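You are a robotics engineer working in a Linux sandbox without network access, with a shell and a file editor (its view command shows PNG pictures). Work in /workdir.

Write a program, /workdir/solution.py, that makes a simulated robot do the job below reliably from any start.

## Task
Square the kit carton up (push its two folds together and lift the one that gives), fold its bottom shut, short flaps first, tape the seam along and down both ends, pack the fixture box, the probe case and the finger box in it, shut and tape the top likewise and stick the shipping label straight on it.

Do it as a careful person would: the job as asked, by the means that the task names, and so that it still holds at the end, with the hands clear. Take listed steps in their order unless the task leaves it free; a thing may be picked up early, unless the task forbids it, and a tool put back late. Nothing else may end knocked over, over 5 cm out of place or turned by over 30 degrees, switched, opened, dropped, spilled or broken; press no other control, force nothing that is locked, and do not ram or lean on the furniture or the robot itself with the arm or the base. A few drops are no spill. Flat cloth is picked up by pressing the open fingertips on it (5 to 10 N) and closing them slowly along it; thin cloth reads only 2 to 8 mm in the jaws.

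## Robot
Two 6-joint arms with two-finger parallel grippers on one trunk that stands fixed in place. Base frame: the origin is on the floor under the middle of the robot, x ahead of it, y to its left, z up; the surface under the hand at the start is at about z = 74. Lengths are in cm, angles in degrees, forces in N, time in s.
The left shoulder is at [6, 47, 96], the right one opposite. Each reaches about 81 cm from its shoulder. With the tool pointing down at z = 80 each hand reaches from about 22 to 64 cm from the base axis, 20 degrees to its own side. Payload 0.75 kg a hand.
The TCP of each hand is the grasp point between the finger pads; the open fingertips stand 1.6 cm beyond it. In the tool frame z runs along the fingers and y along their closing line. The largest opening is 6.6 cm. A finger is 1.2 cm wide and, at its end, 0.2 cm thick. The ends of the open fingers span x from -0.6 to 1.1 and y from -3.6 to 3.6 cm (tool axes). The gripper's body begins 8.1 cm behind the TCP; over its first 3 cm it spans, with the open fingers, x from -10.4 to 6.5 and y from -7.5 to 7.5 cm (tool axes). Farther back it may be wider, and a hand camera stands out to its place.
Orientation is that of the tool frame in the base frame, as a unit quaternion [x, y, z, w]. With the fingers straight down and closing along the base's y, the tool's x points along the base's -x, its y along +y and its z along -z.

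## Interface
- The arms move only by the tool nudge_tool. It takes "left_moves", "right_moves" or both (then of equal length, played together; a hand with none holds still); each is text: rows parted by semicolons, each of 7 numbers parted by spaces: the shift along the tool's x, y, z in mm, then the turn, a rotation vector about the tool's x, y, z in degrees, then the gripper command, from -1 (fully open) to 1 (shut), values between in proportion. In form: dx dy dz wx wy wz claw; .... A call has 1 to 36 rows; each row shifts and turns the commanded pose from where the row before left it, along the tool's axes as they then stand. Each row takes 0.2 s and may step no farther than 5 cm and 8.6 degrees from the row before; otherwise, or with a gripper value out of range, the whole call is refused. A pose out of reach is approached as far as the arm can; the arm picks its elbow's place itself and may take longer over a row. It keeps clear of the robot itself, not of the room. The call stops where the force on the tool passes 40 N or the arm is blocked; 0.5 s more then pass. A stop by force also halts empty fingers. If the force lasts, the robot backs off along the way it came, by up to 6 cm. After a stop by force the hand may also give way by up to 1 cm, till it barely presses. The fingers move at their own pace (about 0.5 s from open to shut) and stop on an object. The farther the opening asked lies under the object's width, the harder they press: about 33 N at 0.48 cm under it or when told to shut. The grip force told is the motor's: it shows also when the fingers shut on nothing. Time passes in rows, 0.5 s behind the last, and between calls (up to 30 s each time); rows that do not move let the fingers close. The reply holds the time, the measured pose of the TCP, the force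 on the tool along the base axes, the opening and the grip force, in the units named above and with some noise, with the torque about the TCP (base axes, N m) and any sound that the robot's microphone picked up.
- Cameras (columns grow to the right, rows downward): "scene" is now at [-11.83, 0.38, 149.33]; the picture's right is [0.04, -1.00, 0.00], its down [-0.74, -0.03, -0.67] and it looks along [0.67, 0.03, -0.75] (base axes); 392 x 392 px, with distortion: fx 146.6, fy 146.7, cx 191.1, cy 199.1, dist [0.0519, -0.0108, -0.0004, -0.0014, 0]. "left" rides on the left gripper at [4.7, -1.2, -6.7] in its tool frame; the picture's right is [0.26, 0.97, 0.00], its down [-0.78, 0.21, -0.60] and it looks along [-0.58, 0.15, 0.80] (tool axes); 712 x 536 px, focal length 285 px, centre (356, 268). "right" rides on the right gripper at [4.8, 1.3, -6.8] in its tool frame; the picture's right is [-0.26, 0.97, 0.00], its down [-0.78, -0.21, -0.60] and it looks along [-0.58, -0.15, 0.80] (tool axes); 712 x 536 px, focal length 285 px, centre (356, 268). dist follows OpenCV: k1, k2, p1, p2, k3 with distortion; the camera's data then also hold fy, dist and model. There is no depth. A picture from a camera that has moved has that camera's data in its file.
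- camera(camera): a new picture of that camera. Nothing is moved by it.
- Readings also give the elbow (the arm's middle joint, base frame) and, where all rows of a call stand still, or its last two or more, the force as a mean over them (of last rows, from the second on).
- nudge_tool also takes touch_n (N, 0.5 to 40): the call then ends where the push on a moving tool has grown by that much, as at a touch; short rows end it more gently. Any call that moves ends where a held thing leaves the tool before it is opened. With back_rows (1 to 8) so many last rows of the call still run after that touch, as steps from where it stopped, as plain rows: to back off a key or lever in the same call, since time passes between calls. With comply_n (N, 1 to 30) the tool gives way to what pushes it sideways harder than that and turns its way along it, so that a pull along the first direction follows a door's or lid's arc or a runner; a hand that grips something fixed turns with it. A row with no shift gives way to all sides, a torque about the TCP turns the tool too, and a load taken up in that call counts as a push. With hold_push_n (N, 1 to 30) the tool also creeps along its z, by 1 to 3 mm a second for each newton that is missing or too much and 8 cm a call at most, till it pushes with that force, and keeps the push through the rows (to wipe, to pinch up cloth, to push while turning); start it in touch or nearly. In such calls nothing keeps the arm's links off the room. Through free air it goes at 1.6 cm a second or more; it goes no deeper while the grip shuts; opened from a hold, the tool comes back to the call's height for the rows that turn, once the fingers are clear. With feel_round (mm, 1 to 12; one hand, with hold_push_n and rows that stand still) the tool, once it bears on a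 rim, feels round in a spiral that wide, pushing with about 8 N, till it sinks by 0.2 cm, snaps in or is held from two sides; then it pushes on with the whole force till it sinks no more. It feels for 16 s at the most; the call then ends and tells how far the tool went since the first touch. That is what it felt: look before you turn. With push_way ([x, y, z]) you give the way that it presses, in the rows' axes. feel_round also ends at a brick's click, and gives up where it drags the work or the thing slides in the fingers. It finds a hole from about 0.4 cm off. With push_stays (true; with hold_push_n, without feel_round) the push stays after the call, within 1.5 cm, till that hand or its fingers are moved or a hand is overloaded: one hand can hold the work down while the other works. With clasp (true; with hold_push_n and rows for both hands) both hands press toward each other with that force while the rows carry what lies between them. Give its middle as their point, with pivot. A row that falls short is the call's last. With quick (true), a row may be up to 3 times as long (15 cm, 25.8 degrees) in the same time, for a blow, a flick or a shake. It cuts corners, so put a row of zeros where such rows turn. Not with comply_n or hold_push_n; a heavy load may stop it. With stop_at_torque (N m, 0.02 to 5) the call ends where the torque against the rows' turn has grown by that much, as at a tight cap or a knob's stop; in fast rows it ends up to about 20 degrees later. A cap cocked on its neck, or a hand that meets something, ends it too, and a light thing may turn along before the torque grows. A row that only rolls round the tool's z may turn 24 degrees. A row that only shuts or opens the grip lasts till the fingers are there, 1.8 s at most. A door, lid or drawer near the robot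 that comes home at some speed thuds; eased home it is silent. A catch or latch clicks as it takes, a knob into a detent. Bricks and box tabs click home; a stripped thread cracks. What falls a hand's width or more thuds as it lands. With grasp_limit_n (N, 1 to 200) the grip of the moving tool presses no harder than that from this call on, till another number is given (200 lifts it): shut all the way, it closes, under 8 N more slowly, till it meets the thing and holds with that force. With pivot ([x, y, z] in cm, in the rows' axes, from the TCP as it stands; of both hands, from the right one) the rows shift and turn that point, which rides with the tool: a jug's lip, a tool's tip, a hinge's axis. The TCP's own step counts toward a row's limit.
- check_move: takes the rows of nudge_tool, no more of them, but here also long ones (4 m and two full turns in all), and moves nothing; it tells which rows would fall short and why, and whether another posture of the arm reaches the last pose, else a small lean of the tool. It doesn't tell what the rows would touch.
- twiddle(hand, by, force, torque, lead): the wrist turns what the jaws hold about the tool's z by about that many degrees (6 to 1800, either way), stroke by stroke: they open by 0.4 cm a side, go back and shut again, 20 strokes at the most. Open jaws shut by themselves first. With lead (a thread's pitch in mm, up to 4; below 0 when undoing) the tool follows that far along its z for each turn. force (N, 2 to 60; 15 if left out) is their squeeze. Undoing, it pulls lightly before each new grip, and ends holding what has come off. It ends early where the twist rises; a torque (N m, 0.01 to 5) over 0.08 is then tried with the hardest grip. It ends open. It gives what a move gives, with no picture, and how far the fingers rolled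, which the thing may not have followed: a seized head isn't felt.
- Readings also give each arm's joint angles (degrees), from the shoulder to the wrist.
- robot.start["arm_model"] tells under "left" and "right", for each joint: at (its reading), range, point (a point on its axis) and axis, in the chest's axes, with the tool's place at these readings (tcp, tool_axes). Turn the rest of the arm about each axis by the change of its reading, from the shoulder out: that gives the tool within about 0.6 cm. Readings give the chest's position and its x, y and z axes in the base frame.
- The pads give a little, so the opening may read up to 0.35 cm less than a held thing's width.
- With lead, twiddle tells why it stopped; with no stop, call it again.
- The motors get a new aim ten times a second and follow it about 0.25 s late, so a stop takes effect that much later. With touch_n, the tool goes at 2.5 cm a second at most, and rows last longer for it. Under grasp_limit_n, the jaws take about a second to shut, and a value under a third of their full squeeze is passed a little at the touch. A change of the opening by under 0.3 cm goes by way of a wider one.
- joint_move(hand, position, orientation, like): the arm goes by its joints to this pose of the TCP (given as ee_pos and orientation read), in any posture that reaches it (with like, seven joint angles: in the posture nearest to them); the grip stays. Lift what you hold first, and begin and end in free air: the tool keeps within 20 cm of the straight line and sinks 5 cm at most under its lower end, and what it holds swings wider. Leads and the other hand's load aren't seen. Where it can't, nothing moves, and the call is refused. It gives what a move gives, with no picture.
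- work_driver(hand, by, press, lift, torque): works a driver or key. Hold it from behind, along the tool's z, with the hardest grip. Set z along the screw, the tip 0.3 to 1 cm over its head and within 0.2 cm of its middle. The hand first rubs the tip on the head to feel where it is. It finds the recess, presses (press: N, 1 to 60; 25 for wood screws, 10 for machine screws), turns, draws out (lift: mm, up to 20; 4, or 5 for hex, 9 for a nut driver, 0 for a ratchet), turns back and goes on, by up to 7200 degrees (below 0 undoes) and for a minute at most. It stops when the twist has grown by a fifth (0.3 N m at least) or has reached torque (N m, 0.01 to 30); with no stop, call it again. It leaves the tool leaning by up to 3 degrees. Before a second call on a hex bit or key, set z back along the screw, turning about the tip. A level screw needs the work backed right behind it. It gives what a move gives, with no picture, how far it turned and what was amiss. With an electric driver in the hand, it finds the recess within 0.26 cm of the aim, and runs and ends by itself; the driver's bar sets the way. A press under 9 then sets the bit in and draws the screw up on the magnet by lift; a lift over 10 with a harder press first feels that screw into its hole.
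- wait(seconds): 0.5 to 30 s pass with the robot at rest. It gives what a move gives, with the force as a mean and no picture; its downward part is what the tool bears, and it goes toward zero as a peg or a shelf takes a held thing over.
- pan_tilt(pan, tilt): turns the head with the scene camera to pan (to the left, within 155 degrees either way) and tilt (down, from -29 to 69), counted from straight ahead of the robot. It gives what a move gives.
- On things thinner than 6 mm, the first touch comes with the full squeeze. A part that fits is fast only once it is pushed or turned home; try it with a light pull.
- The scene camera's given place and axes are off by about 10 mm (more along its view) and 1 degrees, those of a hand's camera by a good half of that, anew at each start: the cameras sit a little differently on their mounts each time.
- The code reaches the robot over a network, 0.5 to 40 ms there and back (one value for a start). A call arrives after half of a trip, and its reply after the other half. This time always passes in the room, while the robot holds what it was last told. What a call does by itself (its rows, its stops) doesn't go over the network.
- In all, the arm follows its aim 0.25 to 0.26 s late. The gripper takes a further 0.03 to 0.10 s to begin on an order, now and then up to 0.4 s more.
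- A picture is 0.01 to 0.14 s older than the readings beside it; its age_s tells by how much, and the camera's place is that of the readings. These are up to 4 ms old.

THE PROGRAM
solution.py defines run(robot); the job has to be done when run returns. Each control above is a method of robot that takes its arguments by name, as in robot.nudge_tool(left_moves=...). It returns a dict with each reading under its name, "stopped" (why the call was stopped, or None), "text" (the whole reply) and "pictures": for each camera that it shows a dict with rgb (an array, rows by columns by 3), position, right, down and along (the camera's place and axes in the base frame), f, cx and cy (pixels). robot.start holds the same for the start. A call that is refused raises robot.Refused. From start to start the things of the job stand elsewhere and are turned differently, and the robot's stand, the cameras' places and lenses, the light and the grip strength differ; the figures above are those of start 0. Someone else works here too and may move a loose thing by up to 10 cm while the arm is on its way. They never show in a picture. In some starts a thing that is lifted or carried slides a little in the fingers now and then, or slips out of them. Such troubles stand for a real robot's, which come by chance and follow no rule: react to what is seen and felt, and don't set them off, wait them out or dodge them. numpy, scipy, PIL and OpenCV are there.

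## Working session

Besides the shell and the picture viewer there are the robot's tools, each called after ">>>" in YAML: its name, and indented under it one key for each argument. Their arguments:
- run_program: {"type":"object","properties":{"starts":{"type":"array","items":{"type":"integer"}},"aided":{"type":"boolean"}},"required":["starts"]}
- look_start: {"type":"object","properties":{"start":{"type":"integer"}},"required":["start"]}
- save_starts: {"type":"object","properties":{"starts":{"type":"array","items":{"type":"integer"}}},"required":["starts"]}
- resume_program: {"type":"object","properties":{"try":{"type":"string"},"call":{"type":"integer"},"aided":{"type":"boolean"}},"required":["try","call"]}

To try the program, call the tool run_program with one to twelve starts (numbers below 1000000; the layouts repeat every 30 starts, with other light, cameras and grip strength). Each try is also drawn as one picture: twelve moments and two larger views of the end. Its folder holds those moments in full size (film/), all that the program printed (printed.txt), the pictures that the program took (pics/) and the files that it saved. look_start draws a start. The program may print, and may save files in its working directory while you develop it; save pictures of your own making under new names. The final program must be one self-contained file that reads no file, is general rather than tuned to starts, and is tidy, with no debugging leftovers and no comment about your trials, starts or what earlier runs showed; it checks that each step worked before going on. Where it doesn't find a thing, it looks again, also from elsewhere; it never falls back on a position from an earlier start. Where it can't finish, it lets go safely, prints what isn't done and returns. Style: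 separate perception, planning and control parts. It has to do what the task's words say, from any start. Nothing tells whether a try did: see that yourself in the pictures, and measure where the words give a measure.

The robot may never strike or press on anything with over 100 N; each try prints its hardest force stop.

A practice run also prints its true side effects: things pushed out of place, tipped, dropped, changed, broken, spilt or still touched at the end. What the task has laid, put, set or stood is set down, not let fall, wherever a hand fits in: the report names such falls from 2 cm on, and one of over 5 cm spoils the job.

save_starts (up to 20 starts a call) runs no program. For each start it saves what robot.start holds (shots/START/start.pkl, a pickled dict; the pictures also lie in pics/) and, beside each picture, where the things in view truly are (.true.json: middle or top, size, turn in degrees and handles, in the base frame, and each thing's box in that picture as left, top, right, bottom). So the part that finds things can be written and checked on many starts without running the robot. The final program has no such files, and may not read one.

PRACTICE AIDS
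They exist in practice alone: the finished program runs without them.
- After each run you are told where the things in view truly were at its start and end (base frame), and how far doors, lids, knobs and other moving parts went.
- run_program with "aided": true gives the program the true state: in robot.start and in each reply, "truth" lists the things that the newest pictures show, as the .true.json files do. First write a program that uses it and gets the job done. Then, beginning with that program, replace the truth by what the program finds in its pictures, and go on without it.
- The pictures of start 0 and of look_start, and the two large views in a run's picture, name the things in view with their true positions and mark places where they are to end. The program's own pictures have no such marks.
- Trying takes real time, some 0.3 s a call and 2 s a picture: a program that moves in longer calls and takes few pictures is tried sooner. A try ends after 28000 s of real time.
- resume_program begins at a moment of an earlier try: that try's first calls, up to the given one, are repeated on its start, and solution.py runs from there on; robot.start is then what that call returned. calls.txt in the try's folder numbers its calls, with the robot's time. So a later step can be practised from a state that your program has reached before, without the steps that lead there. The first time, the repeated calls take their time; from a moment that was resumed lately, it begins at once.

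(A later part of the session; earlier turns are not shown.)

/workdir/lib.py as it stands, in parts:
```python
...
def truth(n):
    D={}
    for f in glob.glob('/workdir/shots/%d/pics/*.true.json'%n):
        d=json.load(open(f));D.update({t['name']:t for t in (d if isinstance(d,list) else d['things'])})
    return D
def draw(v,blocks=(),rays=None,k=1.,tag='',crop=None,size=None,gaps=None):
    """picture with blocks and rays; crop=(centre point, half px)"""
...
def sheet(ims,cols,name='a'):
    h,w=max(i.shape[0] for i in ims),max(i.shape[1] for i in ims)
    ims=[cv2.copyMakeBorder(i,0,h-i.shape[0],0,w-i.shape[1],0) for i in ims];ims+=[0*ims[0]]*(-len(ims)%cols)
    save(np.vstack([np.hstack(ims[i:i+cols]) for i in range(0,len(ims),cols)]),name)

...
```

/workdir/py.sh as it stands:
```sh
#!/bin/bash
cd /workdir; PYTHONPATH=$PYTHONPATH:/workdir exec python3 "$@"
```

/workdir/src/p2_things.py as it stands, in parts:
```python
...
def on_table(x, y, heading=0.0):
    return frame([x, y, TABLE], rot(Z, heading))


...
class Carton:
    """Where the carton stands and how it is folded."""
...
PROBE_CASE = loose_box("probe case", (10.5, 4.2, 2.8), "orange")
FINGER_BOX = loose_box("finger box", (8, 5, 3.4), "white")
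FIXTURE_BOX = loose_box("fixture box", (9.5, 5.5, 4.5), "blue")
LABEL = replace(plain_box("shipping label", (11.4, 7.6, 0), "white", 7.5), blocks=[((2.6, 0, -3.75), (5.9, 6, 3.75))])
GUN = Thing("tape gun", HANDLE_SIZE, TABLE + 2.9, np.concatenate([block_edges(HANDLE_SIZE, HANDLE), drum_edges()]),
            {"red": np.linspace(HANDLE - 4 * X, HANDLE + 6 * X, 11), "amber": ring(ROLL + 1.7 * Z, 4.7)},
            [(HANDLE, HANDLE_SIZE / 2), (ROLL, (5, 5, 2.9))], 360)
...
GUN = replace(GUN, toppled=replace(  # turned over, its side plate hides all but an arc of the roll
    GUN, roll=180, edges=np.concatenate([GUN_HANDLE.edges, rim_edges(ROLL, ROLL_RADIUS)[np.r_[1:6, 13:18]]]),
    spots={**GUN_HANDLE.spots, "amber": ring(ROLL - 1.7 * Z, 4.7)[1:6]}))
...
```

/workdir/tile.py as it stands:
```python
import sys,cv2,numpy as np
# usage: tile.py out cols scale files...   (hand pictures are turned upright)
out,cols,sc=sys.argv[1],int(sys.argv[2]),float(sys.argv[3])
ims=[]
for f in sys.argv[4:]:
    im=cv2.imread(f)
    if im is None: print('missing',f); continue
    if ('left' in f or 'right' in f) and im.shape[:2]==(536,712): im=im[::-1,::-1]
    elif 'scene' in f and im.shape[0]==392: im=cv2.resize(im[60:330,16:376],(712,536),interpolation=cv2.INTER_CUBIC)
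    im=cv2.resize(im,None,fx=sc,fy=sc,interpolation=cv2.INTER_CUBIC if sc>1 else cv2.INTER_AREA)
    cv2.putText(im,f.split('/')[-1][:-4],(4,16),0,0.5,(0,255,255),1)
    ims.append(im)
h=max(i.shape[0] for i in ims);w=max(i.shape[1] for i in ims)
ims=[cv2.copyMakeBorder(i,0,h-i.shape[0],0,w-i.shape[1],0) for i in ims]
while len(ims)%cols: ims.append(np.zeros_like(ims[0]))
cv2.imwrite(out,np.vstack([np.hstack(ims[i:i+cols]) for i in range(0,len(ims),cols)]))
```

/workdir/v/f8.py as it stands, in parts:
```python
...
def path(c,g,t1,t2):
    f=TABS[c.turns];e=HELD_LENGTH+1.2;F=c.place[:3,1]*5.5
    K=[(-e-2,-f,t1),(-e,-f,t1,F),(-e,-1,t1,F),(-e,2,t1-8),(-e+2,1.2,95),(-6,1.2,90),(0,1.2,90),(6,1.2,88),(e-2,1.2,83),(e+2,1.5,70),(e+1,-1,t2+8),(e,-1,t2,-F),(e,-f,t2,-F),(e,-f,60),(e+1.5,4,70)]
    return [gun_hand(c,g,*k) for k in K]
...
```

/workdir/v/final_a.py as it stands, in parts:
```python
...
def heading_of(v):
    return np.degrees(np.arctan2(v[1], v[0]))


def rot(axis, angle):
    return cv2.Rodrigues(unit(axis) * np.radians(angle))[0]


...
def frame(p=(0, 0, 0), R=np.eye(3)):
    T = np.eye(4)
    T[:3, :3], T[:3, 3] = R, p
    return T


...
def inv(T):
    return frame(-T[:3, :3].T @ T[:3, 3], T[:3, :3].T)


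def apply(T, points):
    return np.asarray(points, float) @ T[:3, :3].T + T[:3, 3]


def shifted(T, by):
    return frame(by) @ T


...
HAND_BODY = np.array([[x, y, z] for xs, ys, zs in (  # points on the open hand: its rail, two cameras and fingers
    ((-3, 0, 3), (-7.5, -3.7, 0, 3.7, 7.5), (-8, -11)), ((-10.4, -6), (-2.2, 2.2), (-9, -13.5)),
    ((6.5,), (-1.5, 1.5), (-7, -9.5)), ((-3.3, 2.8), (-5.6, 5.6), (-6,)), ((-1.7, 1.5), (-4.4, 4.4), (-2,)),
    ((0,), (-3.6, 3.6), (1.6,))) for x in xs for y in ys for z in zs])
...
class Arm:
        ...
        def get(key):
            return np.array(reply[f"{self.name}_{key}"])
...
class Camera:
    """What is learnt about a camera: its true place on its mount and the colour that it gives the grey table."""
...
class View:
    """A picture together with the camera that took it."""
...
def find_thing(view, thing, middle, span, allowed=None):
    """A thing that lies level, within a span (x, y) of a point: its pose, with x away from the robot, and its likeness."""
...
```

>>> run_program:
  starts: [46,49,53,57,58,59]
  aided: false

```text
start 46: the program ran to its end; ended at 1103 s after 637 calls; force stops 0; side effects: none; picture: runs/090_start46/film.png
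truly, at the start (base frame, cm): kit carton middle [43.0, 3.5, 74.2], turned -90.0 degrees; fixture box middle [35.7, 40.0, 76.2], turned 173.0 degrees; kit carton inside top [38.5, 3.5, 82.8], turned -90.0 degrees; probe case middle [41.2, 27.2, 75.4], turned -47.0 degrees; finger box middle [30.0, -31.8, 75.7], turned -86.0 degrees; shipping label middle [58.1, 26.8, 81.5], turned -61.0 degrees; kit carton back bottom flap middle [33.6, -13.5, 75.2], turned to 0.0 degrees (shut 90.0, open 0.0); kit carton back wall middle [43.0, -13.5, 75.2], turned to 178.0 degrees (shut 90.0, open 0.0); kit carton front bottom flap middle [33.6, 3.5, 74.2], turned to 0.0 degrees (shut 90.0, open 0.0); kit carton left bottom flap middle [34.0, 7.0, 74.9], turned to 0.0 degrees (shut 90.0, open 0.0); kit carton left wall middle [43.0, 7.0, 74.9], turned to 2.0 degrees (shut 90.0, open 0.0); kit carton back top flap middle [52.4, -13.5, 75.2], turned to 0.0 degrees (shut 90.0, open 0.0); label feeder middle [60.4, 28.1, 77.7], turned -61.0 degrees; kit carton front top flap middle [52.4, 3.5, 74.2], turned to 0.0 degrees (shut 90.0, open 0.0); kit carton left top flap middle [52.0, 7.0, 74.9], turned to 0.0 degrees (shut 90.0, open 0.0); red tape gun middle [51.5, -40.8, 76.9], turned -10.0 degrees
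truly, at the end (base frame, cm): kit carton middle [49.2, -4.2, 79.2], turned -78.0 degrees; shipping label middle [36.6, -7.5, 84.5], turned -168.0 degrees; kit carton right top flap middle [42.4, -14.1, 83.9], turned to 90.6 degrees (shut 90.0, open 0.0); kit carton right wall middle [43.4, -18.3, 79.2], turned to 87.7 degrees (shut 90.0, open 0.0); kit carton back top flap middle [36.6, -7.6, 84.3], turned to 90.0 degrees (shut 90.0, open 0.0); kit carton back wall middle [32.4, -8.5, 79.2], turned to 92.3 degrees (shut 90.0, open 0.0); kit carton front top flap middle [45.0, -5.1, 84.3], turned to 90.3 degrees (shut 90.0, open 0.0); kit carton left wall middle [38.2, 5.5, 79.2], turned to 87.7 degrees (shut 90.0, open 0.0); kit carton left top flap middle [39.3, 1.4, 83.9], turned to 90.8 degrees (shut 90.0, open 0.0); red tape gun middle [51.5, -41.1, 76.9], turned -12.0 degrees; label feeder middle [60.4, 28.1, 77.7], turned -61.0 degrees
truly, parts that move: kit carton back bottom flap turns from 90 (shut) to 0 (open) degrees: 0 at the start, -6.4 to 90.3 on the way, 90 at the end; kit carton back wall turns from 90 (shut) to 0 (open) degrees: 178 at the start, 90.7 to 178 on the way, 92.3 at the end; kit carton front bottom flap turns from 90 (shut) to 0 (open) degrees: 0 at the start, -1.4 to 90.4 on the way, 90 at the end; kit carton left bottom flap turns from 90 (shut) to 0 (open) degrees: 0 at the start, 0 to 172 on the way, 89.8 at the end; kit carton left wall turns from 90 (shut) to 0 (open) degrees: 2 at the start, 2 to 89.3 on the way, 87.7 at the end; kit carton back top flap turns from 90 (shut) to 0 (open) degrees: 0 at the start, -34.8 to 90.3 on the way, 90 at the end; kit carton front top flap turns from 90 (shut) to 0 (open) degrees: 0 at the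 start, -36.6 to 90.3 on the way, 90.3 at the end; kit carton left top flap turns from 90 (shut) to 0 (open) degrees: 0 at the start, 0 to 172 on the way, 90.8 at the end
The carton is packed, taped and labelled.

start 49: the program ran to its end; ended at 1113 s after 629 calls; force stops 0; side effects: none; picture: runs/090_start49/film.png
truly, at the start (base frame, cm): kit carton middle [48.0, 3.5, 74.2], turned -90.0 degrees; fixture box middle [37.2, 40.1, 76.2], turned -134.0 degrees; kit carton inside top [43.5, 3.5, 82.8], turned -90.0 degrees; probe case middle [44.0, 26.4, 75.4], turned 88.0 degrees; finger box middle [41.8, -30.6, 75.7], turned -95.0 degrees; shipping label middle [59.1, 28.3, 81.5], turned -55.0 degrees; kit carton back bottom flap middle [38.6, -13.5, 75.2], turned to 0.0 degrees (shut 90.0, open 0.0); kit carton front bottom flap middle [38.6, 3.5, 74.2], turned to 0.0 degrees (shut 90.0, open 0.0); kit carton back wall middle [48.0, -13.5, 75.2], turned to 178.0 degrees (shut 90.0, open 0.0); kit carton left bottom flap middle [39.0, 7.0, 74.9], turned to 0.0 degrees (shut 90.0, open 0.0); kit carton left wall middle [48.0, 7.0, 74.9], turned to 2.0 degrees (shut 90.0, open 0.0); kit carton back top flap middle [57.4, -13.5, 75.2], turned to 0.0 degrees (shut 90.0, open 0.0); label feeder middle [61.3, 29.8, 77.7], turned -55.0 degrees; kit carton front top flap middle [57.4, 3.5, 74.2], turned to 0.0 degrees (shut 90.0, open 0.0); kit carton left top flap middle [57.0, 7.0, 74.9], turned to 0.0 degrees (shut 90.0, open 0.0)
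truly, at the end (base frame, cm): kit carton middle [50.0, -4.5, 79.2], turned -78.0 degrees; shipping label middle [37.5, -7.7, 84.5], turned -168.0 degrees; kit carton right top flap middle [43.1, -14.3, 83.9], turned to 90.5 degrees (shut 90.0, open 0.0); kit carton right wall middle [44.1, -18.5, 79.2], turned to 87.8 degrees (shut 90.0, open 0.0); kit carton back top flap middle [37.4, -7.8, 84.3], turned to 90.0 degrees (shut 90.0, open 0.0); kit carton back wall middle [33.2, -8.7, 79.2], turned to 92.2 degrees (shut 90.0, open 0.0); kit carton front top flap middle [45.8, -5.4, 84.3], turned to 90.3 degrees (shut 90.0, open 0.0); kit carton left wall middle [39.0, 5.3, 79.2], turned to 87.8 degrees (shut 90.0, open 0.0); kit carton left top flap middle [40.1, 1.1, 83.9], turned to 90.6 degrees (shut 90.0, open 0.0); red tape gun middle [50.1, -44.9, 76.9], turned -13.0 degrees; label feeder middle [61.3, 29.8, 77.7], turned -55.0 degrees
truly, parts that move: kit carton back bottom flap turns from 90 (shut) to 0 (open) degrees: 0 at the start, -4.8 to 90.3 on the way, 90 at the end; kit carton front bottom flap turns from 90 (shut) to 0 (open) degrees: 0 at the start, -1.4 to 90.4 on the way, 90.1 at the end; kit carton back wall turns from 90 (shut) to 0 (open) degrees: 178 at the start, 87.9 to 178 on the way, 92.2 at the end; kit carton left bottom flap turns from 90 (shut) to 0 (open) degrees: 0 at the start, 0 to 172 on the way, 89.7 at the end; kit carton left wall turns from 90 (shut) to 0 (open) degrees: 2 at the start, 2 to 92.1 on the way, 87.8 at the end; kit carton back top flap turns from 90 (shut) to 0 (open) degrees: 0 at the start, -35.2 to 90.3 on the way, 90 at the end; kit carton front top flap turns from 90 (shut) to 0 (open) degrees: 0 at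 the start, -34.3 to 90.3 on the way, 90.3 at the end; kit carton left top flap turns from 90 (shut) to 0 (open) degrees: 0 at the start, 0 to 172 on the way, 90.6 at the end
The carton is packed, taped and labelled.

start 53: the program ran to its end; ended at 1142 s after 636 calls; force stops 0; side effects: none; picture: runs/090_start53/film.png
truly, at the start (base frame, cm): fixture box middle [36.5, 26.2, 76.2], turned 68.0 degrees; kit carton inside top [43.5, 3.5, 82.8], turned -90.0 degrees; probe case middle [51.8, 34.6, 75.4], turned 67.0 degrees; finger box middle [33.7, -37.2, 75.7], turned -86.0 degrees; shipping label middle [62.7, 26.2, 81.5], turned -83.0 degrees; kit carton back bottom flap middle [38.6, -13.5, 75.2], turned to 0.0 degrees (shut 90.0, open 0.0); kit carton front bottom flap middle [38.6, 3.5, 74.2], turned to 0.0 degrees (shut 90.0, open 0.0); kit carton left bottom flap middle [39.0, 7.0, 74.9], turned to 0.0 degrees (shut 90.0, open 0.0); kit carton back wall middle [48.0, -13.5, 75.2], turned to 178.0 degrees (shut 90.0, open 0.0); kit carton left wall middle [48.0, 7.0, 74.9], turned to 2.0 degrees (shut 90.0, open 0.0); kit carton back top flap middle [57.4, -13.5, 75.2], turned to 0.0 degrees (shut 90.0, open 0.0); kit carton front top flap middle [57.4, 3.5, 74.2], turned to 0.0 degrees (shut 90.0, open 0.0); kit carton left top flap middle [57.0, 7.0, 74.9], turned to 0.0 degrees (shut 90.0, open 0.0); red tape gun middle [58.9, -32.2, 76.9], turned 12.0 degrees
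truly, at the end (base frame, cm): kit carton middle [49.2, -4.0, 79.2], turned -78.0 degrees; shipping label middle [36.9, -7.3, 84.5], turned -168.0 degrees; kit carton right top flap middle [42.3, -13.9, 83.9], turned to 90.8 degrees (shut 90.0, open 0.0); kit carton right wall middle [43.4, -18.1, 79.2], turned to 87.7 degrees (shut 90.0, open 0.0); kit carton back top flap middle [36.6, -7.4, 84.3], turned to 90.1 degrees (shut 90.0, open 0.0); kit carton back wall middle [32.4, -8.3, 79.2], turned to 92.3 degrees (shut 90.0, open 0.0); kit carton left wall middle [38.2, 5.8, 79.2], turned to 87.7 degrees (shut 90.0, open 0.0); kit carton front top flap middle [45.0, -4.9, 84.3], turned to 90.3 degrees (shut 90.0, open 0.0); kit carton left top flap middle [39.3, 1.6, 83.8], turned to 91.1 degrees (shut 90.0, open 0.0); red tape gun middle [58.8, -33.0, 76.9], turned -2.0 degrees; label feeder middle [65.2, 26.4, 77.7], turned -83.0 degrees
truly, parts that move: kit carton back bottom flap turns from 90 (shut) to 0 (open) degrees: 0 at the start, -4.3 to 90.3 on the way, 90 at the end; kit carton front bottom flap turns from 90 (shut) to 0 (open) degrees: 0 at the start, -1.4 to 90.4 on the way, 90 at the end; kit carton left bottom flap turns from 90 (shut) to 0 (open) degrees: 0 at the start, 0 to 172 on the way, 89.8 at the end; kit carton back wall turns from 90 (shut) to 0 (open) degrees: 178 at the start, 87.9 to 178 on the way, 92.3 at the end; kit carton left wall turns from 90 (shut) to 0 (open) degrees: 2 at the start, 2 to 92.1 on the way, 87.7 at the end; kit carton back top flap turns from 90 (shut) to 0 (open) degrees: 0 at the start, -34.5 to 90.3 on the way, 90.1 at the end; kit carton front top flap turns from 90 (shut) to 0 (open) degrees: 0 at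 the start, -36.2 to 90.3 on the way, 90.3 at the end; kit carton left top flap turns from 90 (shut) to 0 (open) degrees: 0 at the start, 0 to 172 on the way, 91.1 at the end
Trying to set the carton straight: the carton has been moved.
The carton is packed, taped and labelled.

start 57: the program ran to its end; ended at 911 s after 569 calls; force stops 8, the hardest at 54 N; side effects: none; picture: runs/090_start57/film.png
truly, at the start (base frame, cm): kit carton middle [43.0, 8.5, 74.2], turned -90.0 degrees; fixture box middle [32.5, 40.1, 76.2], turned -88.0 degrees; kit carton inside top [38.5, 8.5, 82.8], turned -90.0 degrees; probe case middle [43.5, 34.1, 75.4], turned -82.0 degrees; finger box middle [28.0, -37.7, 75.7], turned -84.0 degrees; shipping label middle [54.0, 36.3, 81.5], turned -105.0 degrees; kit carton back bottom flap middle [33.6, -8.5, 75.2], turned to 0.0 degrees (shut 90.0, open 0.0); kit carton back wall middle [43.0, -8.5, 75.2], turned to 178.0 degrees (shut 90.0, open 0.0); kit carton front bottom flap middle [33.6, 8.5, 74.2], turned to 0.0 degrees (shut 90.0, open 0.0); kit carton left bottom flap middle [34.0, 12.0, 74.9], turned to 0.0 degrees (shut 90.0, open 0.0); kit carton back top flap middle [52.4, -8.5, 75.2], turned to 0.0 degrees (shut 90.0, open 0.0); kit carton left wall middle [43.0, 12.0, 74.9], turned to 2.0 degrees (shut 90.0, open 0.0); kit carton front top flap middle [52.4, 8.5, 74.2], turned to 0.0 degrees (shut 90.0, open 0.0); label feeder middle [56.5, 35.6, 77.7], turned -105.0 degrees; kit carton left top flap middle [52.0, 12.0, 74.9], turned to 0.0 degrees (shut 90.0, open 0.0)
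truly, at the end (base frame, cm): kit carton middle [44.9, -3.3, 79.2], turned -95.0 degrees; fixture box middle [32.5, 40.1, 76.2], turned -88.0 degrees; probe case middle [43.5, 34.1, 75.4], turned -82.0 degrees; finger box middle [28.0, -37.7, 75.7], turned -84.0 degrees; shipping label middle [54.1, 36.3, 81.5], turned -105.0 degrees; kit carton right top flap middle [35.2, -15.0, 88.2], turned to -0.0 degrees (shut 90.0, open 0.0); label feeder middle [56.6, 35.6, 77.7], turned -105.0 degrees; kit carton left top flap middle [37.3, 9.3, 88.2], turned to 0.0 degrees (shut 90.0, open 0.0); kit carton right wall middle [35.1, -15.0, 79.2], turned to 87.7 degrees (shut 90.0, open 0.0); kit carton back top flap middle [26.5, -2.3, 88.5], turned to -14.8 degrees (shut 90.0, open 0.0); kit carton left wall middle [37.3, 9.3, 79.2], turned to 87.7 degrees (shut 90.0, open 0.0); kit carton front top flap middle [46.0, -3.4, 88.5], turned to -14.7 degrees (shut 90.0, open 0.0); kit carton right bottom flap middle [35.4, -10.7, 74.6], turned to 89.9 degrees (shut 90.0, open 0.0); kit carton back wall middle [27.6, -2.4, 79.2], turned to 92.3 degrees (shut 90.0, open 0.0); red tape gun middle [53.2, -38.2, 76.9], turned 14.0 degrees; kit carton left bottom flap middle [37.1, 5.0, 74.6], turned to 89.9 degrees (shut 90.0, open 0.0)
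truly, parts that move: kit carton back bottom flap turns from 90 (shut) to 0 (open) degrees: 0 at the start, -4.9 to 90.3 on the way, 90.1 at the end; kit carton back wall turns from 90 (shut) to 0 (open) degrees: 178 at the start, 87.9 to 178 on the way, 92.3 at the end; kit carton front bottom flap turns from 90 (shut) to 0 (open) degrees: 0 at the start, -1.4 to 90.4 on the way, 90.2 at the end; kit carton left bottom flap turns from 90 (shut) to 0 (open) degrees: 0 at the start, 0 to 172 on the way, 89.9 at the end; kit carton back top flap turns from 90 (shut) to 0 (open) degrees: 0 at the start, -36 to 5.7 on the way, -14.8 at the end; kit carton left wall turns from 90 (shut) to 0 (open) degrees: 2 at the start, 2 to 92.1 on the way, 87.7 at the end; kit carton front top flap turns from 90 (shut) to 0 (open) degrees: 0 at the start, -35.7 to 0.4 on the way, -14.7 at the end; kit carton left top flap turns from 90 (shut) to 0 (open) degrees: 0 at the start, 0 to 0 on the way, 0 at the end
Trying to pack the probe case: a move was stopped (stopped in row 4 (left hand): the force on the tool passed its limit at 46 N (the readings are from after the stop); the commanded pose is now the measured one).
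Trying to pack the probe case: a move was stopped (stopped in row 3 (left hand): the force on the tool passed its limit at 50 N (the readings are from after the stop); the commanded pose is now the measured one).
Trying to pack the probe case: a move was stopped (stopped in row 4 (left hand): the force on the tool passed its limit at 49 N (the readings are from after the stop); the commanded pose is now the measured one).
Trying to pack the probe case: a move was stopped (stopped in row 3 (left hand): the force on the tool passed its limit at 51 N (the readings are from after the stop); the commanded pose is now the measured one).
Trying to pack the probe case: a move was stopped (stopped in row 3 (left hand): the force on the tool passed its limit at 52 N (the readings are from after the stop); the commanded pose is now the measured one).
Trying to pack the probe case: a move was stopped (stopped in row 3 (left hand): the force on the tool passed its limit at 46 N (the readings are from after the stop); the commanded pose is now the measured one).
Trying to pack the probe case: a move was stopped (stopped in row 3 (left hand): the force on the tool passed its limit at 54 N (the readings are from after the stop); the commanded pose is now the measured one).
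Trying to pack the probe case: a move was stopped (stopped in row 3 (left hand): the force on the tool passed its limit at 53 N (the readings are from after the stop); the commanded pose is now the measured one).
Not done: pack the probe case; pack the finger box; pack the fixture box; fold the top's short flaps; shut and tape the top; set the carton straight; stick the label on; rub the label down; put the tape gun back; withdraw the hands.

start 58: the program ran to its end; ended at 1156 s after 660 calls; force stops 1, the hardest at 54 N; side effects: none; picture: runs/090_start58/film.png
truly, at the start (base frame, cm): kit carton middle [48.0, 3.5, 74.2], turned -90.0 degrees; fixture box middle [39.1, 26.6, 76.2], turned 40.0 degrees; kit carton inside top [43.5, 3.5, 82.8], turned -90.0 degrees; probe case middle [43.7, 41.4, 75.4], turned -156.0 degrees; finger box middle [37.1, -38.5, 75.7], turned -63.0 degrees; shipping label middle [59.2, 29.7, 81.5], turned -73.0 degrees; kit carton back bottom flap middle [38.6, -13.5, 75.2], turned to 0.0 degrees (shut 90.0, open 0.0); kit carton front bottom flap middle [38.6, 3.5, 74.2], turned to 0.0 degrees (shut 90.0, open 0.0); kit carton left bottom flap middle [39.0, 7.0, 74.9], turned to 0.0 degrees (shut 90.0, open 0.0); kit carton back wall middle [48.0, -13.5, 75.2], turned to 178.0 degrees (shut 90.0, open 0.0); kit carton left wall middle [48.0, 7.0, 74.9], turned to 2.0 degrees (shut 90.0, open 0.0); kit carton back top flap middle [57.4, -13.5, 75.2], turned to 0.0 degrees (shut 90.0, open 0.0); label feeder middle [61.7, 30.5, 77.7], turned -73.0 degrees; kit carton front top flap middle [57.4, 3.5, 74.2], turned to 0.0 degrees (shut 90.0, open 0.0); kit carton left top flap middle [57.0, 7.0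, 74.9], turned to 0.0 degrees (shut 90.0, open 0.0)
truly, at the end (base frame, cm): kit carton middle [49.5, -3.9, 79.2], turned -77.0 degrees; shipping label middle [36.9, -7.5, 84.5], turned -168.0 degrees; kit carton right top flap middle [42.8, -13.9, 83.8], turned to 91.8 degrees (shut 90.0, open 0.0); kit carton right wall middle [43.9, -18.0, 79.2], turned to 87.7 degrees (shut 90.0, open 0.0); kit carton back top flap middle [36.9, -7.5, 84.3], turned to 90.0 degrees (shut 90.0, open 0.0); kit carton back wall middle [32.7, -8.5, 79.2], turned to 92.3 degrees (shut 90.0, open 0.0); kit carton left wall middle [38.3, 5.7, 79.2], turned to 87.7 degrees (shut 90.0, open 0.0); kit carton front top flap middle [45.3, -4.8, 84.3], turned to 90.3 degrees (shut 90.0, open 0.0); kit carton left top flap middle [39.5, 1.5, 83.8], turned to 91.9 degrees (shut 90.0, open 0.0); label feeder middle [61.7, 30.5, 77.7], turned -73.0 degrees; red tape gun middle [58.3, -36.5, 76.9], turned -1.0 degrees
truly, parts that move: kit carton back bottom flap turns from 90 (shut) to 0 (open) degrees: 0 at the start, -7.1 to 90.3 on the way, 90 at the end; kit carton front bottom flap turns from 90 (shut) to 0 (open) degrees: 0 at the start, -1.4 to 90.3 on the way, 90 at the end; kit carton left bottom flap turns from 90 (shut) to 0 (open) degrees: 0 at the start, 0 to 172 on the way, 89.8 at the end; kit carton back wall turns from 90 (shut) to 0 (open) degrees: 178 at the start, 87.9 to 178 on the way, 92.3 at the end; kit carton left wall turns from 90 (shut) to 0 (open) degrees: 2 at the start, 2 to 92.1 on the way, 87.7 at the end; kit carton back top flap turns from 90 (shut) to 0 (open) degrees: 0 at the start, -35.4 to 90.3 on the way, 90 at the end; kit carton front top flap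 turns from 90 (shut) to 0 (open) degrees: 0 at the start, -35.4 to 90.3 on the way, 90.3 at the end; kit carton left top flap turns from 90 (shut) to 0 (open) degrees: 0 at the start, 0 to 172 on the way, 91.9 at the end
Trying to pack the finger box: a move was stopped (stopped in row 6 (right hand): the force on the tool passed its limit at 54 N (the readings are from after the stop); the commanded pose is now the measured one).
The carton is packed, taped and labelled.

start 59: the program ran to its end; ended at 1134 s after 648 calls; force stops 0; side effects: none; picture: runs/090_start59/film.png
truly, at the start (base frame, cm): kit carton middle [43.0, 8.5, 74.2], turned -90.0 degrees; fixture box middle [32.0, 44.6, 76.2], turned 145.0 degrees; kit carton inside top [38.5, 8.5, 82.8], turned -90.0 degrees; probe case middle [47.0, 31.3, 75.4], turned -69.0 degrees; finger box middle [31.1, -33.4, 75.7], turned -84.0 degrees; shipping label middle [59.8, 32.1, 81.5], turned -111.0 degrees; kit carton back bottom flap middle [33.6, -8.5, 75.2], turned to 0.0 degrees (shut 90.0, open 0.0); kit carton front bottom flap middle [33.6, 8.5, 74.2], turned to 0.0 degrees (shut 90.0, open 0.0); kit carton back wall middle [43.0, -8.5, 75.2], turned to 178.0 degrees (shut 90.0, open 0.0); kit carton left bottom flap middle [34.0, 12.0, 74.9], turned to 0.0 degrees (shut 90.0, open 0.0); kit carton left wall middle [43.0, 12.0, 74.9], turned to 2.0 degrees (shut 90.0, open 0.0); kit carton back top flap middle [52.4, -8.5, 75.2], turned to 0.0 degrees (shut 90.0, open 0.0); kit carton front top flap middle [52.4, 8.5, 74.2], turned to 0.0 degrees (shut 90.0, open 0.0); kit carton left top flap middle [52.0, 12.0, 74.9], turned to 0.0 degrees (shut 90.0, open 0.0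); label feeder middle [62.2, 31.2, 77.7], turned -111.0 degrees; leaflet middle [76.6, -4.8, 87.3], turned -81.0 degrees
truly, at the end (base frame, cm): kit carton middle [49.2, -3.7, 79.2], turned -77.0 degrees; shipping label middle [36.6, -7.1, 84.5], turned -167.0 degrees; kit carton right top flap middle [42.4, -13.7, 83.9], turned to 90.8 degrees (shut 90.0, open 0.0); kit carton right wall middle [43.5, -17.9, 79.2], turned to 87.7 degrees (shut 90.0, open 0.0); kit carton back top flap middle [36.6, -7.3, 84.3], turned to 90.1 degrees (shut 90.0, open 0.0); kit carton back wall middle [32.4, -8.3, 79.2], turned to 92.3 degrees (shut 90.0, open 0.0); kit carton left wall middle [38.0, 5.9, 79.2], turned to 87.7 degrees (shut 90.0, open 0.0); kit carton front top flap middle [45.0, -4.7, 84.3], turned to 90.3 degrees (shut 90.0, open 0.0); kit carton left top flap middle [39.2, 1.7, 83.9], turned to 90.8 degrees (shut 90.0, open 0.0); red tape gun middle [51.9, -39.7, 76.9], turned 16.0 degrees; label feeder middle [62.2, 31.2, 77.7], turned -111.0 degrees
truly, parts that move: kit carton back bottom flap turns from 90 (shut) to 0 (open) degrees: 0 at the start, -5.1 to 90.3 on the way, 90 at the end; kit carton front bottom flap turns from 90 (shut) to 0 (open) degrees: 0 at the start, -1.4 to 90.4 on the way, 90 at the end; kit carton back wall turns from 90 (shut) to 0 (open) degrees: 178 at the start, 87.9 to 178 on the way, 92.3 at the end; kit carton left bottom flap turns from 90 (shut) to 0 (open) degrees: 0 at the start, 0 to 172 on the way, 89.8 at the end; kit carton left wall turns from 90 (shut) to 0 (open) degrees: 2 at the start, 2 to 92.1 on the way, 87.7 at the end; kit carton back top flap turns from 90 (shut) to 0 (open) degrees: 0 at the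 start, -36.3 to 90.3 on the way, 90.1 at the end; kit carton front top flap turns from 90 (shut) to 0 (open) degrees: 0 at the start, -36.6 to 90.3 on the way, 90.3 at the end; kit carton left top flap turns from 90 (shut) to 0 (open) degrees: 0 at the start, 0 to 172 on the way, 90.8 at the end
Trying to pack the fixture box: the fixture box isn't in the jaws.
The carton is packed, taped and labelled.
```

```bash
cd /workdir; ls runs/090_start57 runs/090_start57/film; ls runs/090_start57/pics | tail -12; sed -n '1,3p' runs/090_start57/calls.txt | cut -c1-200; grep -n -i "stop" runs/090_start57/calls.txt | cut -c1-160 | head -4;  grep -n -i "stop" runs/090_start58/calls.txt | cut -c1-160 | head -4
```

```text
runs/090_start57:
calls.txt
film
film.png
pics
printed.txt
solution.py

runs/090_start57/film:
00_0s.png
01_58s.png
02_102s.png
03_171s.png
04_260s.png
05_412s.png
06_546s.png
07_610s.png
08_661s.png
09_745s.png
10_833s.png
11_911s.png
576_left.json
576_left.png
577_right.json
577_right.png
585_scene.json
585_scene.png
592_scene.json
592_scene.png
596_left.json
596_left.png
601_left.json
601_left.png
1 0.8 s joint_move
2 1.5 s joint_move
3 4.3 s nudge_tool
```

View /workdir/runs/090_start57/film.png

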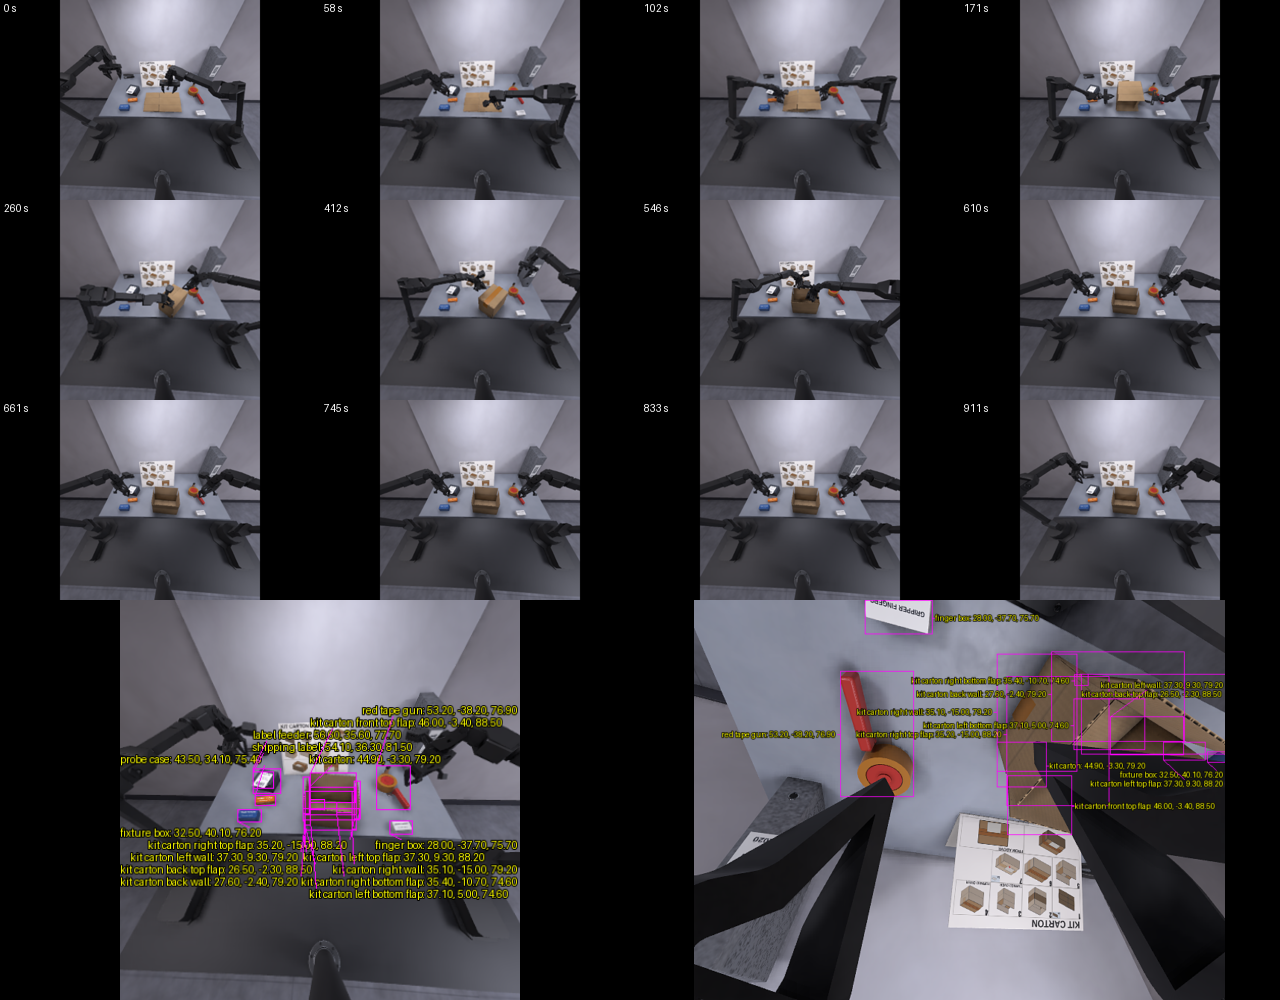

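```bash
cd /workdir; tail -16 runs/090_start57/calls.txt | cut -c1-150; cat runs/090_start57/pics/601_left.json | cut -c1-500; ls runs/090_start57/pics | grep png | tr '\n' ' ' | cut -c300-; echo; ls runs/090_start58/pics | grep png | tr '\n' ' ' | cut -c500-; python3 tile.py v/a.png 2 0.9 runs/090_start57/pics/596_left.png runs/090_start57/pics/601_left.png
```

```text
554 892.9 s nudge_tool
555 894.5 s nudge_tool
556 894.5 s camera
557 896.2 s nudge_tool
558 897.1 s nudge_tool
559 899.1 s nudge_tool
560 900.0 s nudge_tool
561 900.1 s camera
562 901.6 s nudge_tool
563 902.7 s nudge_tool
564 904.1 s nudge_tool
565 905.4 s nudge_tool
566 907.2 s nudge_tool
567 909.5 s nudge_tool
568 910.3 s joint_move
569 911.0 s joint_move
{"position": [41.86, 39.98, 91.06], "right": [0.9531, 0.302, -0.0156], "down": [0.2213, -0.6614, 0.7167], "along": [0.2062, -0.6865, -0.6972], "f": 285.0, "cx": 356.0, "cy": 268.0, "age_s": 0.083}
108_scene.png 123_left.png 124_right.png 129_scene.png 139_left.png 140_right.png 149_scene.png 158_right.png 164_scene.png 168_right.png 174_right.png 189_left.png 225_right.png 229_left.png 230_right.png 239_scene.png 248_left.png 249_right.png 261_scene.png 274_left.png 275_right.png 285_scene.png 298_left.png 299_right.png 306_scene.png 313_left.png 314_right.png 320_scene.png 325_scene.png 329_left.png 337_left.png 353_left.png 354_right.png 360_scene.png 364_scene.png 368_left.png 372_left.png 386_left.png 387_right.png 395_scene.png 402_scene.png 406_left.png 410_left.png 424_left.png 425_right.png 431_scene.png 436_scene.png 442_left.png 450_left.png 465_left.png 466_right.png 475_scene.png 479_scene.png 483_left.png 487_left.png 500_left.png 501_right.png 508_scene.png 514_scene.png 518_left.png 522_left.png 537_left.png 538_right.png 546_scene.png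 554_scene.png 558_left.png 563_left.png 576_left.png 577_right.png 585_scene.png 592_scene.png 596_left.png 601_left.png 

t.png 247_scene.png 256_left.png 257_right.png 268_scene.png 280_left.png 281_right.png 289_scene.png 301_left.png 302_right.png 307_scene.png 315_left.png 316_right.png 321_scene.png 327_scene.png 333_left.png 338_left.png 349_scene.png 364_left.png 365_right.png 373_left.png 382_scene.png 388_scene.png 392_right.png 396_right.png 408_left.png 409_right.png 418_scene.png 422_scene.png 427_right.png 432_right.png 444_scene.png 457_left.png 458_right.png 469_right.png 474_scene.png 481_scene.png 485_left.png 489_left.png 502_scene.png 511_left.png 512_right.png 521_left.png 529_scene.png 538_left.png 539_right.png 544_scene.png 552_right.png 556_scene.png 560_right.png 566_right.png 579_left.png 614_right.png 619_left.png 620_right.png 629_scene.png 637_left.png 638_right.png 642_scene.png 650_left.png 670_scene.png 681_left.png 682_right.png 688_left.png 689_right.png 
```

View /workdir/v/a.png

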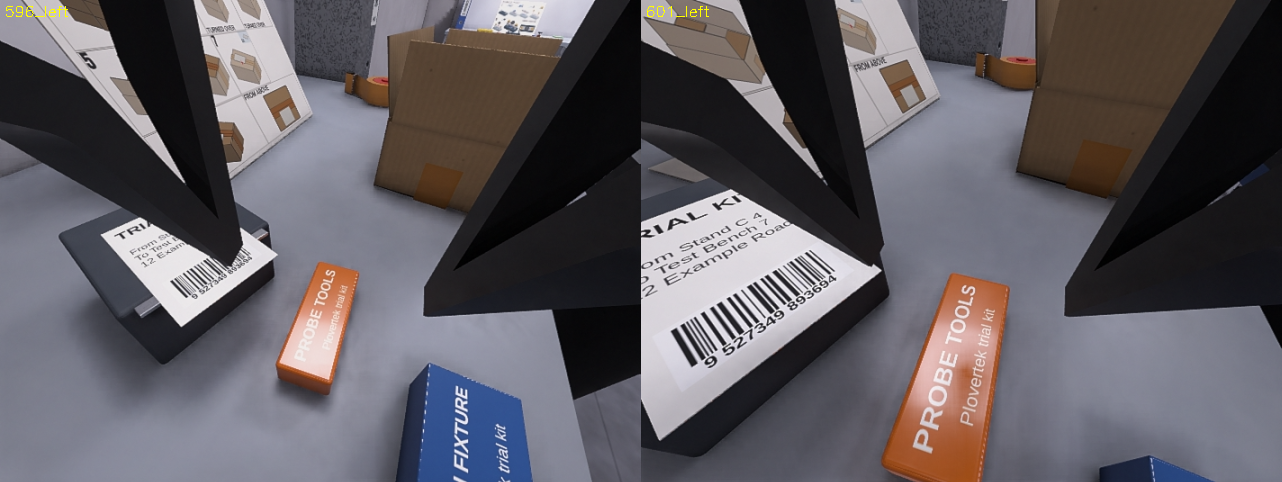

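```bash
cd /workdir; cat >> lib.py <<'E'

def pic(run,name,st=None):
    """a picture of a plain run, uncalibrated"""
    d=json.load(open('%s/pics/%s.json'%(run,name)));d['rgb']=cv2.imread('%s/pics/%s.png'%(run,name))[...,::-1]
    c=Camera.__new__(Camera);c.arm=None;c.mount=np.eye(4);c.grey=np.ones(3)
    first=sorted(glob.glob('%s/pics/*_%s.json'%(run,name.split('_')[1])))[0];f=json.load(open(first));f['rgb']=cv2.imread(first[:-4]+'png')[...,::-1]
    return View(d,Camera(f))
E
cat > t.py <<'E'
from lib import *
r='runs/090_start57';c=Carton(on_table(36.2,-2.8,-5),3,88,(90,)*4,(-15,-15,0,0));ims=[]
for n in ('320_scene','592_scene'):
    v=pic(r,n);B=[]
    for th in (LABEL,GUN,FINGER_BOX,FIXTURE_BOX,PROBE_CASE):
        p,s=find_thing(v,th,[45,0,th.height],(24,52),c.spares);print(n,th.name,p[:3,3],heading_of(p[:3,0]).round(),round(s,2));B+=[(p@frame(m),h) for m,h in th.blocks]
    ims.append(draw(v,B,crop=([45,25,76],60),size=500))
sheet(ims,2)
v=pic(r,'601_left');seat=frame([4.7,-1.2,-6.7],Rotation.from_matrix(np.array([[.26,.97,0],[-.78,.21,-.6],[-.58,.15,.8]]).T).as_matrix())
H=v.given@inv(seat);print(H)
G=shifted(H,-9*Z);L=frame([54,36.3,81.5],rot(Z,-15));P=apply(inv(L)@G,HAND_BODY);g=(abs(P-[2.6,0,-3.75])-(5.9,6,3.75)).max(1);i=g.argsort()[:4];print(g[i],HAND_BODY[i],P[i])
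E
./py.sh t.py; python3 - <<'E'
import sys;sys.path.insert(0,'/workdir')
from lib import *
for n in (27,0): print(truth(n).get('label feeder'),truth(n).get('shipping label'))
E
```

```text
320_scene shipping label [55.19 32.57 81.5 ] -15.0 0.87
320_scene tape gun [ 55.28 -41.57  76.9 ] 15.0 0.64
320_scene finger box [62.04 34.34 75.7 ] 89.0 0.79
320_scene fixture box [33.83 36.28 76.25] -86.0 0.76
320_scene probe case [44.78 30.55 75.4 ] -80.0 0.78
592_scene shipping label [54.91 32.64 81.5 ] -8.0 0.87
592_scene tape gun [ 55.38 -41.56  76.9 ] 14.0 0.65
592_scene finger box [62.07 34.33 75.7 ] 89.0 0.79
592_scene fixture box [33.8  36.28 76.25] -86.0 0.76
592_scene probe case [44.78 30.55 75.4 ] -80.0 0.78
[[-0.04  1.    0.04 43.5 ]
 [ 0.99  0.05 -0.15 34.37]
 [-0.16  0.03 -0.99 85.21]
 [ 0.    0.    0.    1.  ]]
[1.3  1.79 2.29 2.35] [[-3.3  5.6 -6. ]
 [-1.7  4.4 -2. ]
 [ 2.8  5.6 -6. ]
 [ 3.   7.5 -8. ]] [[-3.77 -5.13  1.3 ]
 [-5.09 -4.55 -2.93]
 [-5.59  0.61  0.35]
 [-3.99  1.66  2.35]]
{'name': 'label feeder', 'centre': [56.5, 35.6, 77.7], 'size': [12.0, 11.8, 7.5], 'yaw': -105.0, 'tilt': 0, 'foot_top_z': [74.0, 81.5], 'box': [224, 205, 356, 336]} {'name': 'shipping label', 'centre': [54.0, 36.3, 81.5], 'size': [7.6, 11.4, 0.0], 'yaw': -105.0, 'tilt': 0, 'foot_top_z': [81.4, 81.6], 'box': [249, 217, 356, 319]}
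{'name': 'label feeder', 'centre': [63.2, 30.9, 77.7], 'size': [12.0, 11.8, 7.5], 'yaw': -107.0, 'tilt': 0, 'foot_top_z': [74.0, 81.5], 'box': [283, 285, 398, 392]} {'name': 'shipping label', 'centre': [60.7, 31.7, 81.5], 'size': [7.6, 11.4, 0.0], 'yaw': -107.0, 'tilt': 0, 'foot_top_z': [81.4, 81.6], 'box': [305, 311, 400, 380]}
```

View /workdir/v/a.png

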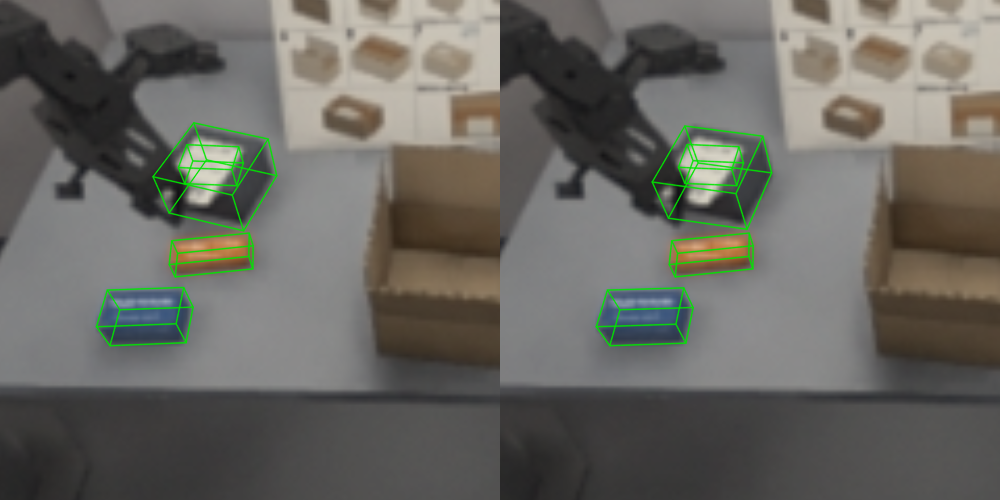

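```bash
cd /workdir; cat > t.py <<'E'
from lib import *
r='runs/090_start58'
for n in ('396_right','432_right'):
    v=pic(r,n);seat=frame([4.8,1.3,-6.8],Rotation.from_matrix(np.array([[-.26,.97,0],[-.78,-.21,-.6],[-.58,-.15,.8]]).T).as_matrix())
    H=v.given@inv(seat);print(H);G=shifted(H,-9*Z);print(apply(G,[[0,3.6,1.6],[0,-3.6,1.6],[6.5,0,-7],[-10.4,0,-9]]))
E
./py.sh t.py; grep -n camera runs/090_start58/calls.txt | sed -n 47,56p | tr '\n' ' '; awk '$1>=360 && $1<=385' runs/090_start58/calls.txt | tr '\n' ' '; python3 tile.py v/a.png 2 0.8 runs/090_start58/pics/{392,396,427,432}_right.png
```

```text
[[ -0.4    0.92   0.08  36.89]
 [  0.9    0.4   -0.16 -38.52]
 [ -0.18   0.01  -0.98  85.66]
 [  0.     0.     0.     1.  ]]
[[ 40.31 -37.33  75.11]
 [ 33.73 -40.23  75.07]
 [ 33.77 -31.51  82.36]
 [ 40.29 -46.4   87.41]]
[[ -0.37   0.93   0.08  34.35]
 [  0.91   0.38  -0.16 -43.47]
 [ -0.18   0.01  -0.98  85.55]
 [  0.     0.     0.     1.  ]]
[[ 37.81 -42.37  75.01]
 [ 31.14 -45.08  74.94]
 [ 31.42 -36.42  82.29]
 [ 37.51 -51.52  87.25]]
285:285 546.8 s camera 291:291 554.4 s camera 297:297 562.0 s camera 302:302 567.7 s camera 312:312 585.1 s camera 327:327 604.2 s camera 328:328 604.2 s camera 336:336 612.4 s camera 344:344 620.8 s camera 350:350 628.1 s camera 360 644.0 s nudge_tool 361 645.3 s nudge_tool 362 646.6 s nudge_tool 363 648.3 s nudge_tool 364 650.9 s nudge_tool 365 651.6 s joint_move 366 652.3 s joint_move 367 653.1 s nudge_tool 368 658.9 s nudge_tool 369 659.6 s nudge_tool 370 659.6 s camera 371 659.6 s camera 372 661.7 s nudge_tool 373 664.5 s nudge_tool 374 665.4 s nudge_tool 375 666.3 s nudge_tool 376 667.2 s nudge_tool 377 668.1 s nudge_tool 378 669.1 s nudge_tool 379 669.1 s camera 380 673.0 s nudge_tool 381 673.8 s nudge_tool 382 674.5 s nudge_tool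 383 674.5 s camera 384 675.7 s nudge_tool 385 680.9 s nudge_tool 
```

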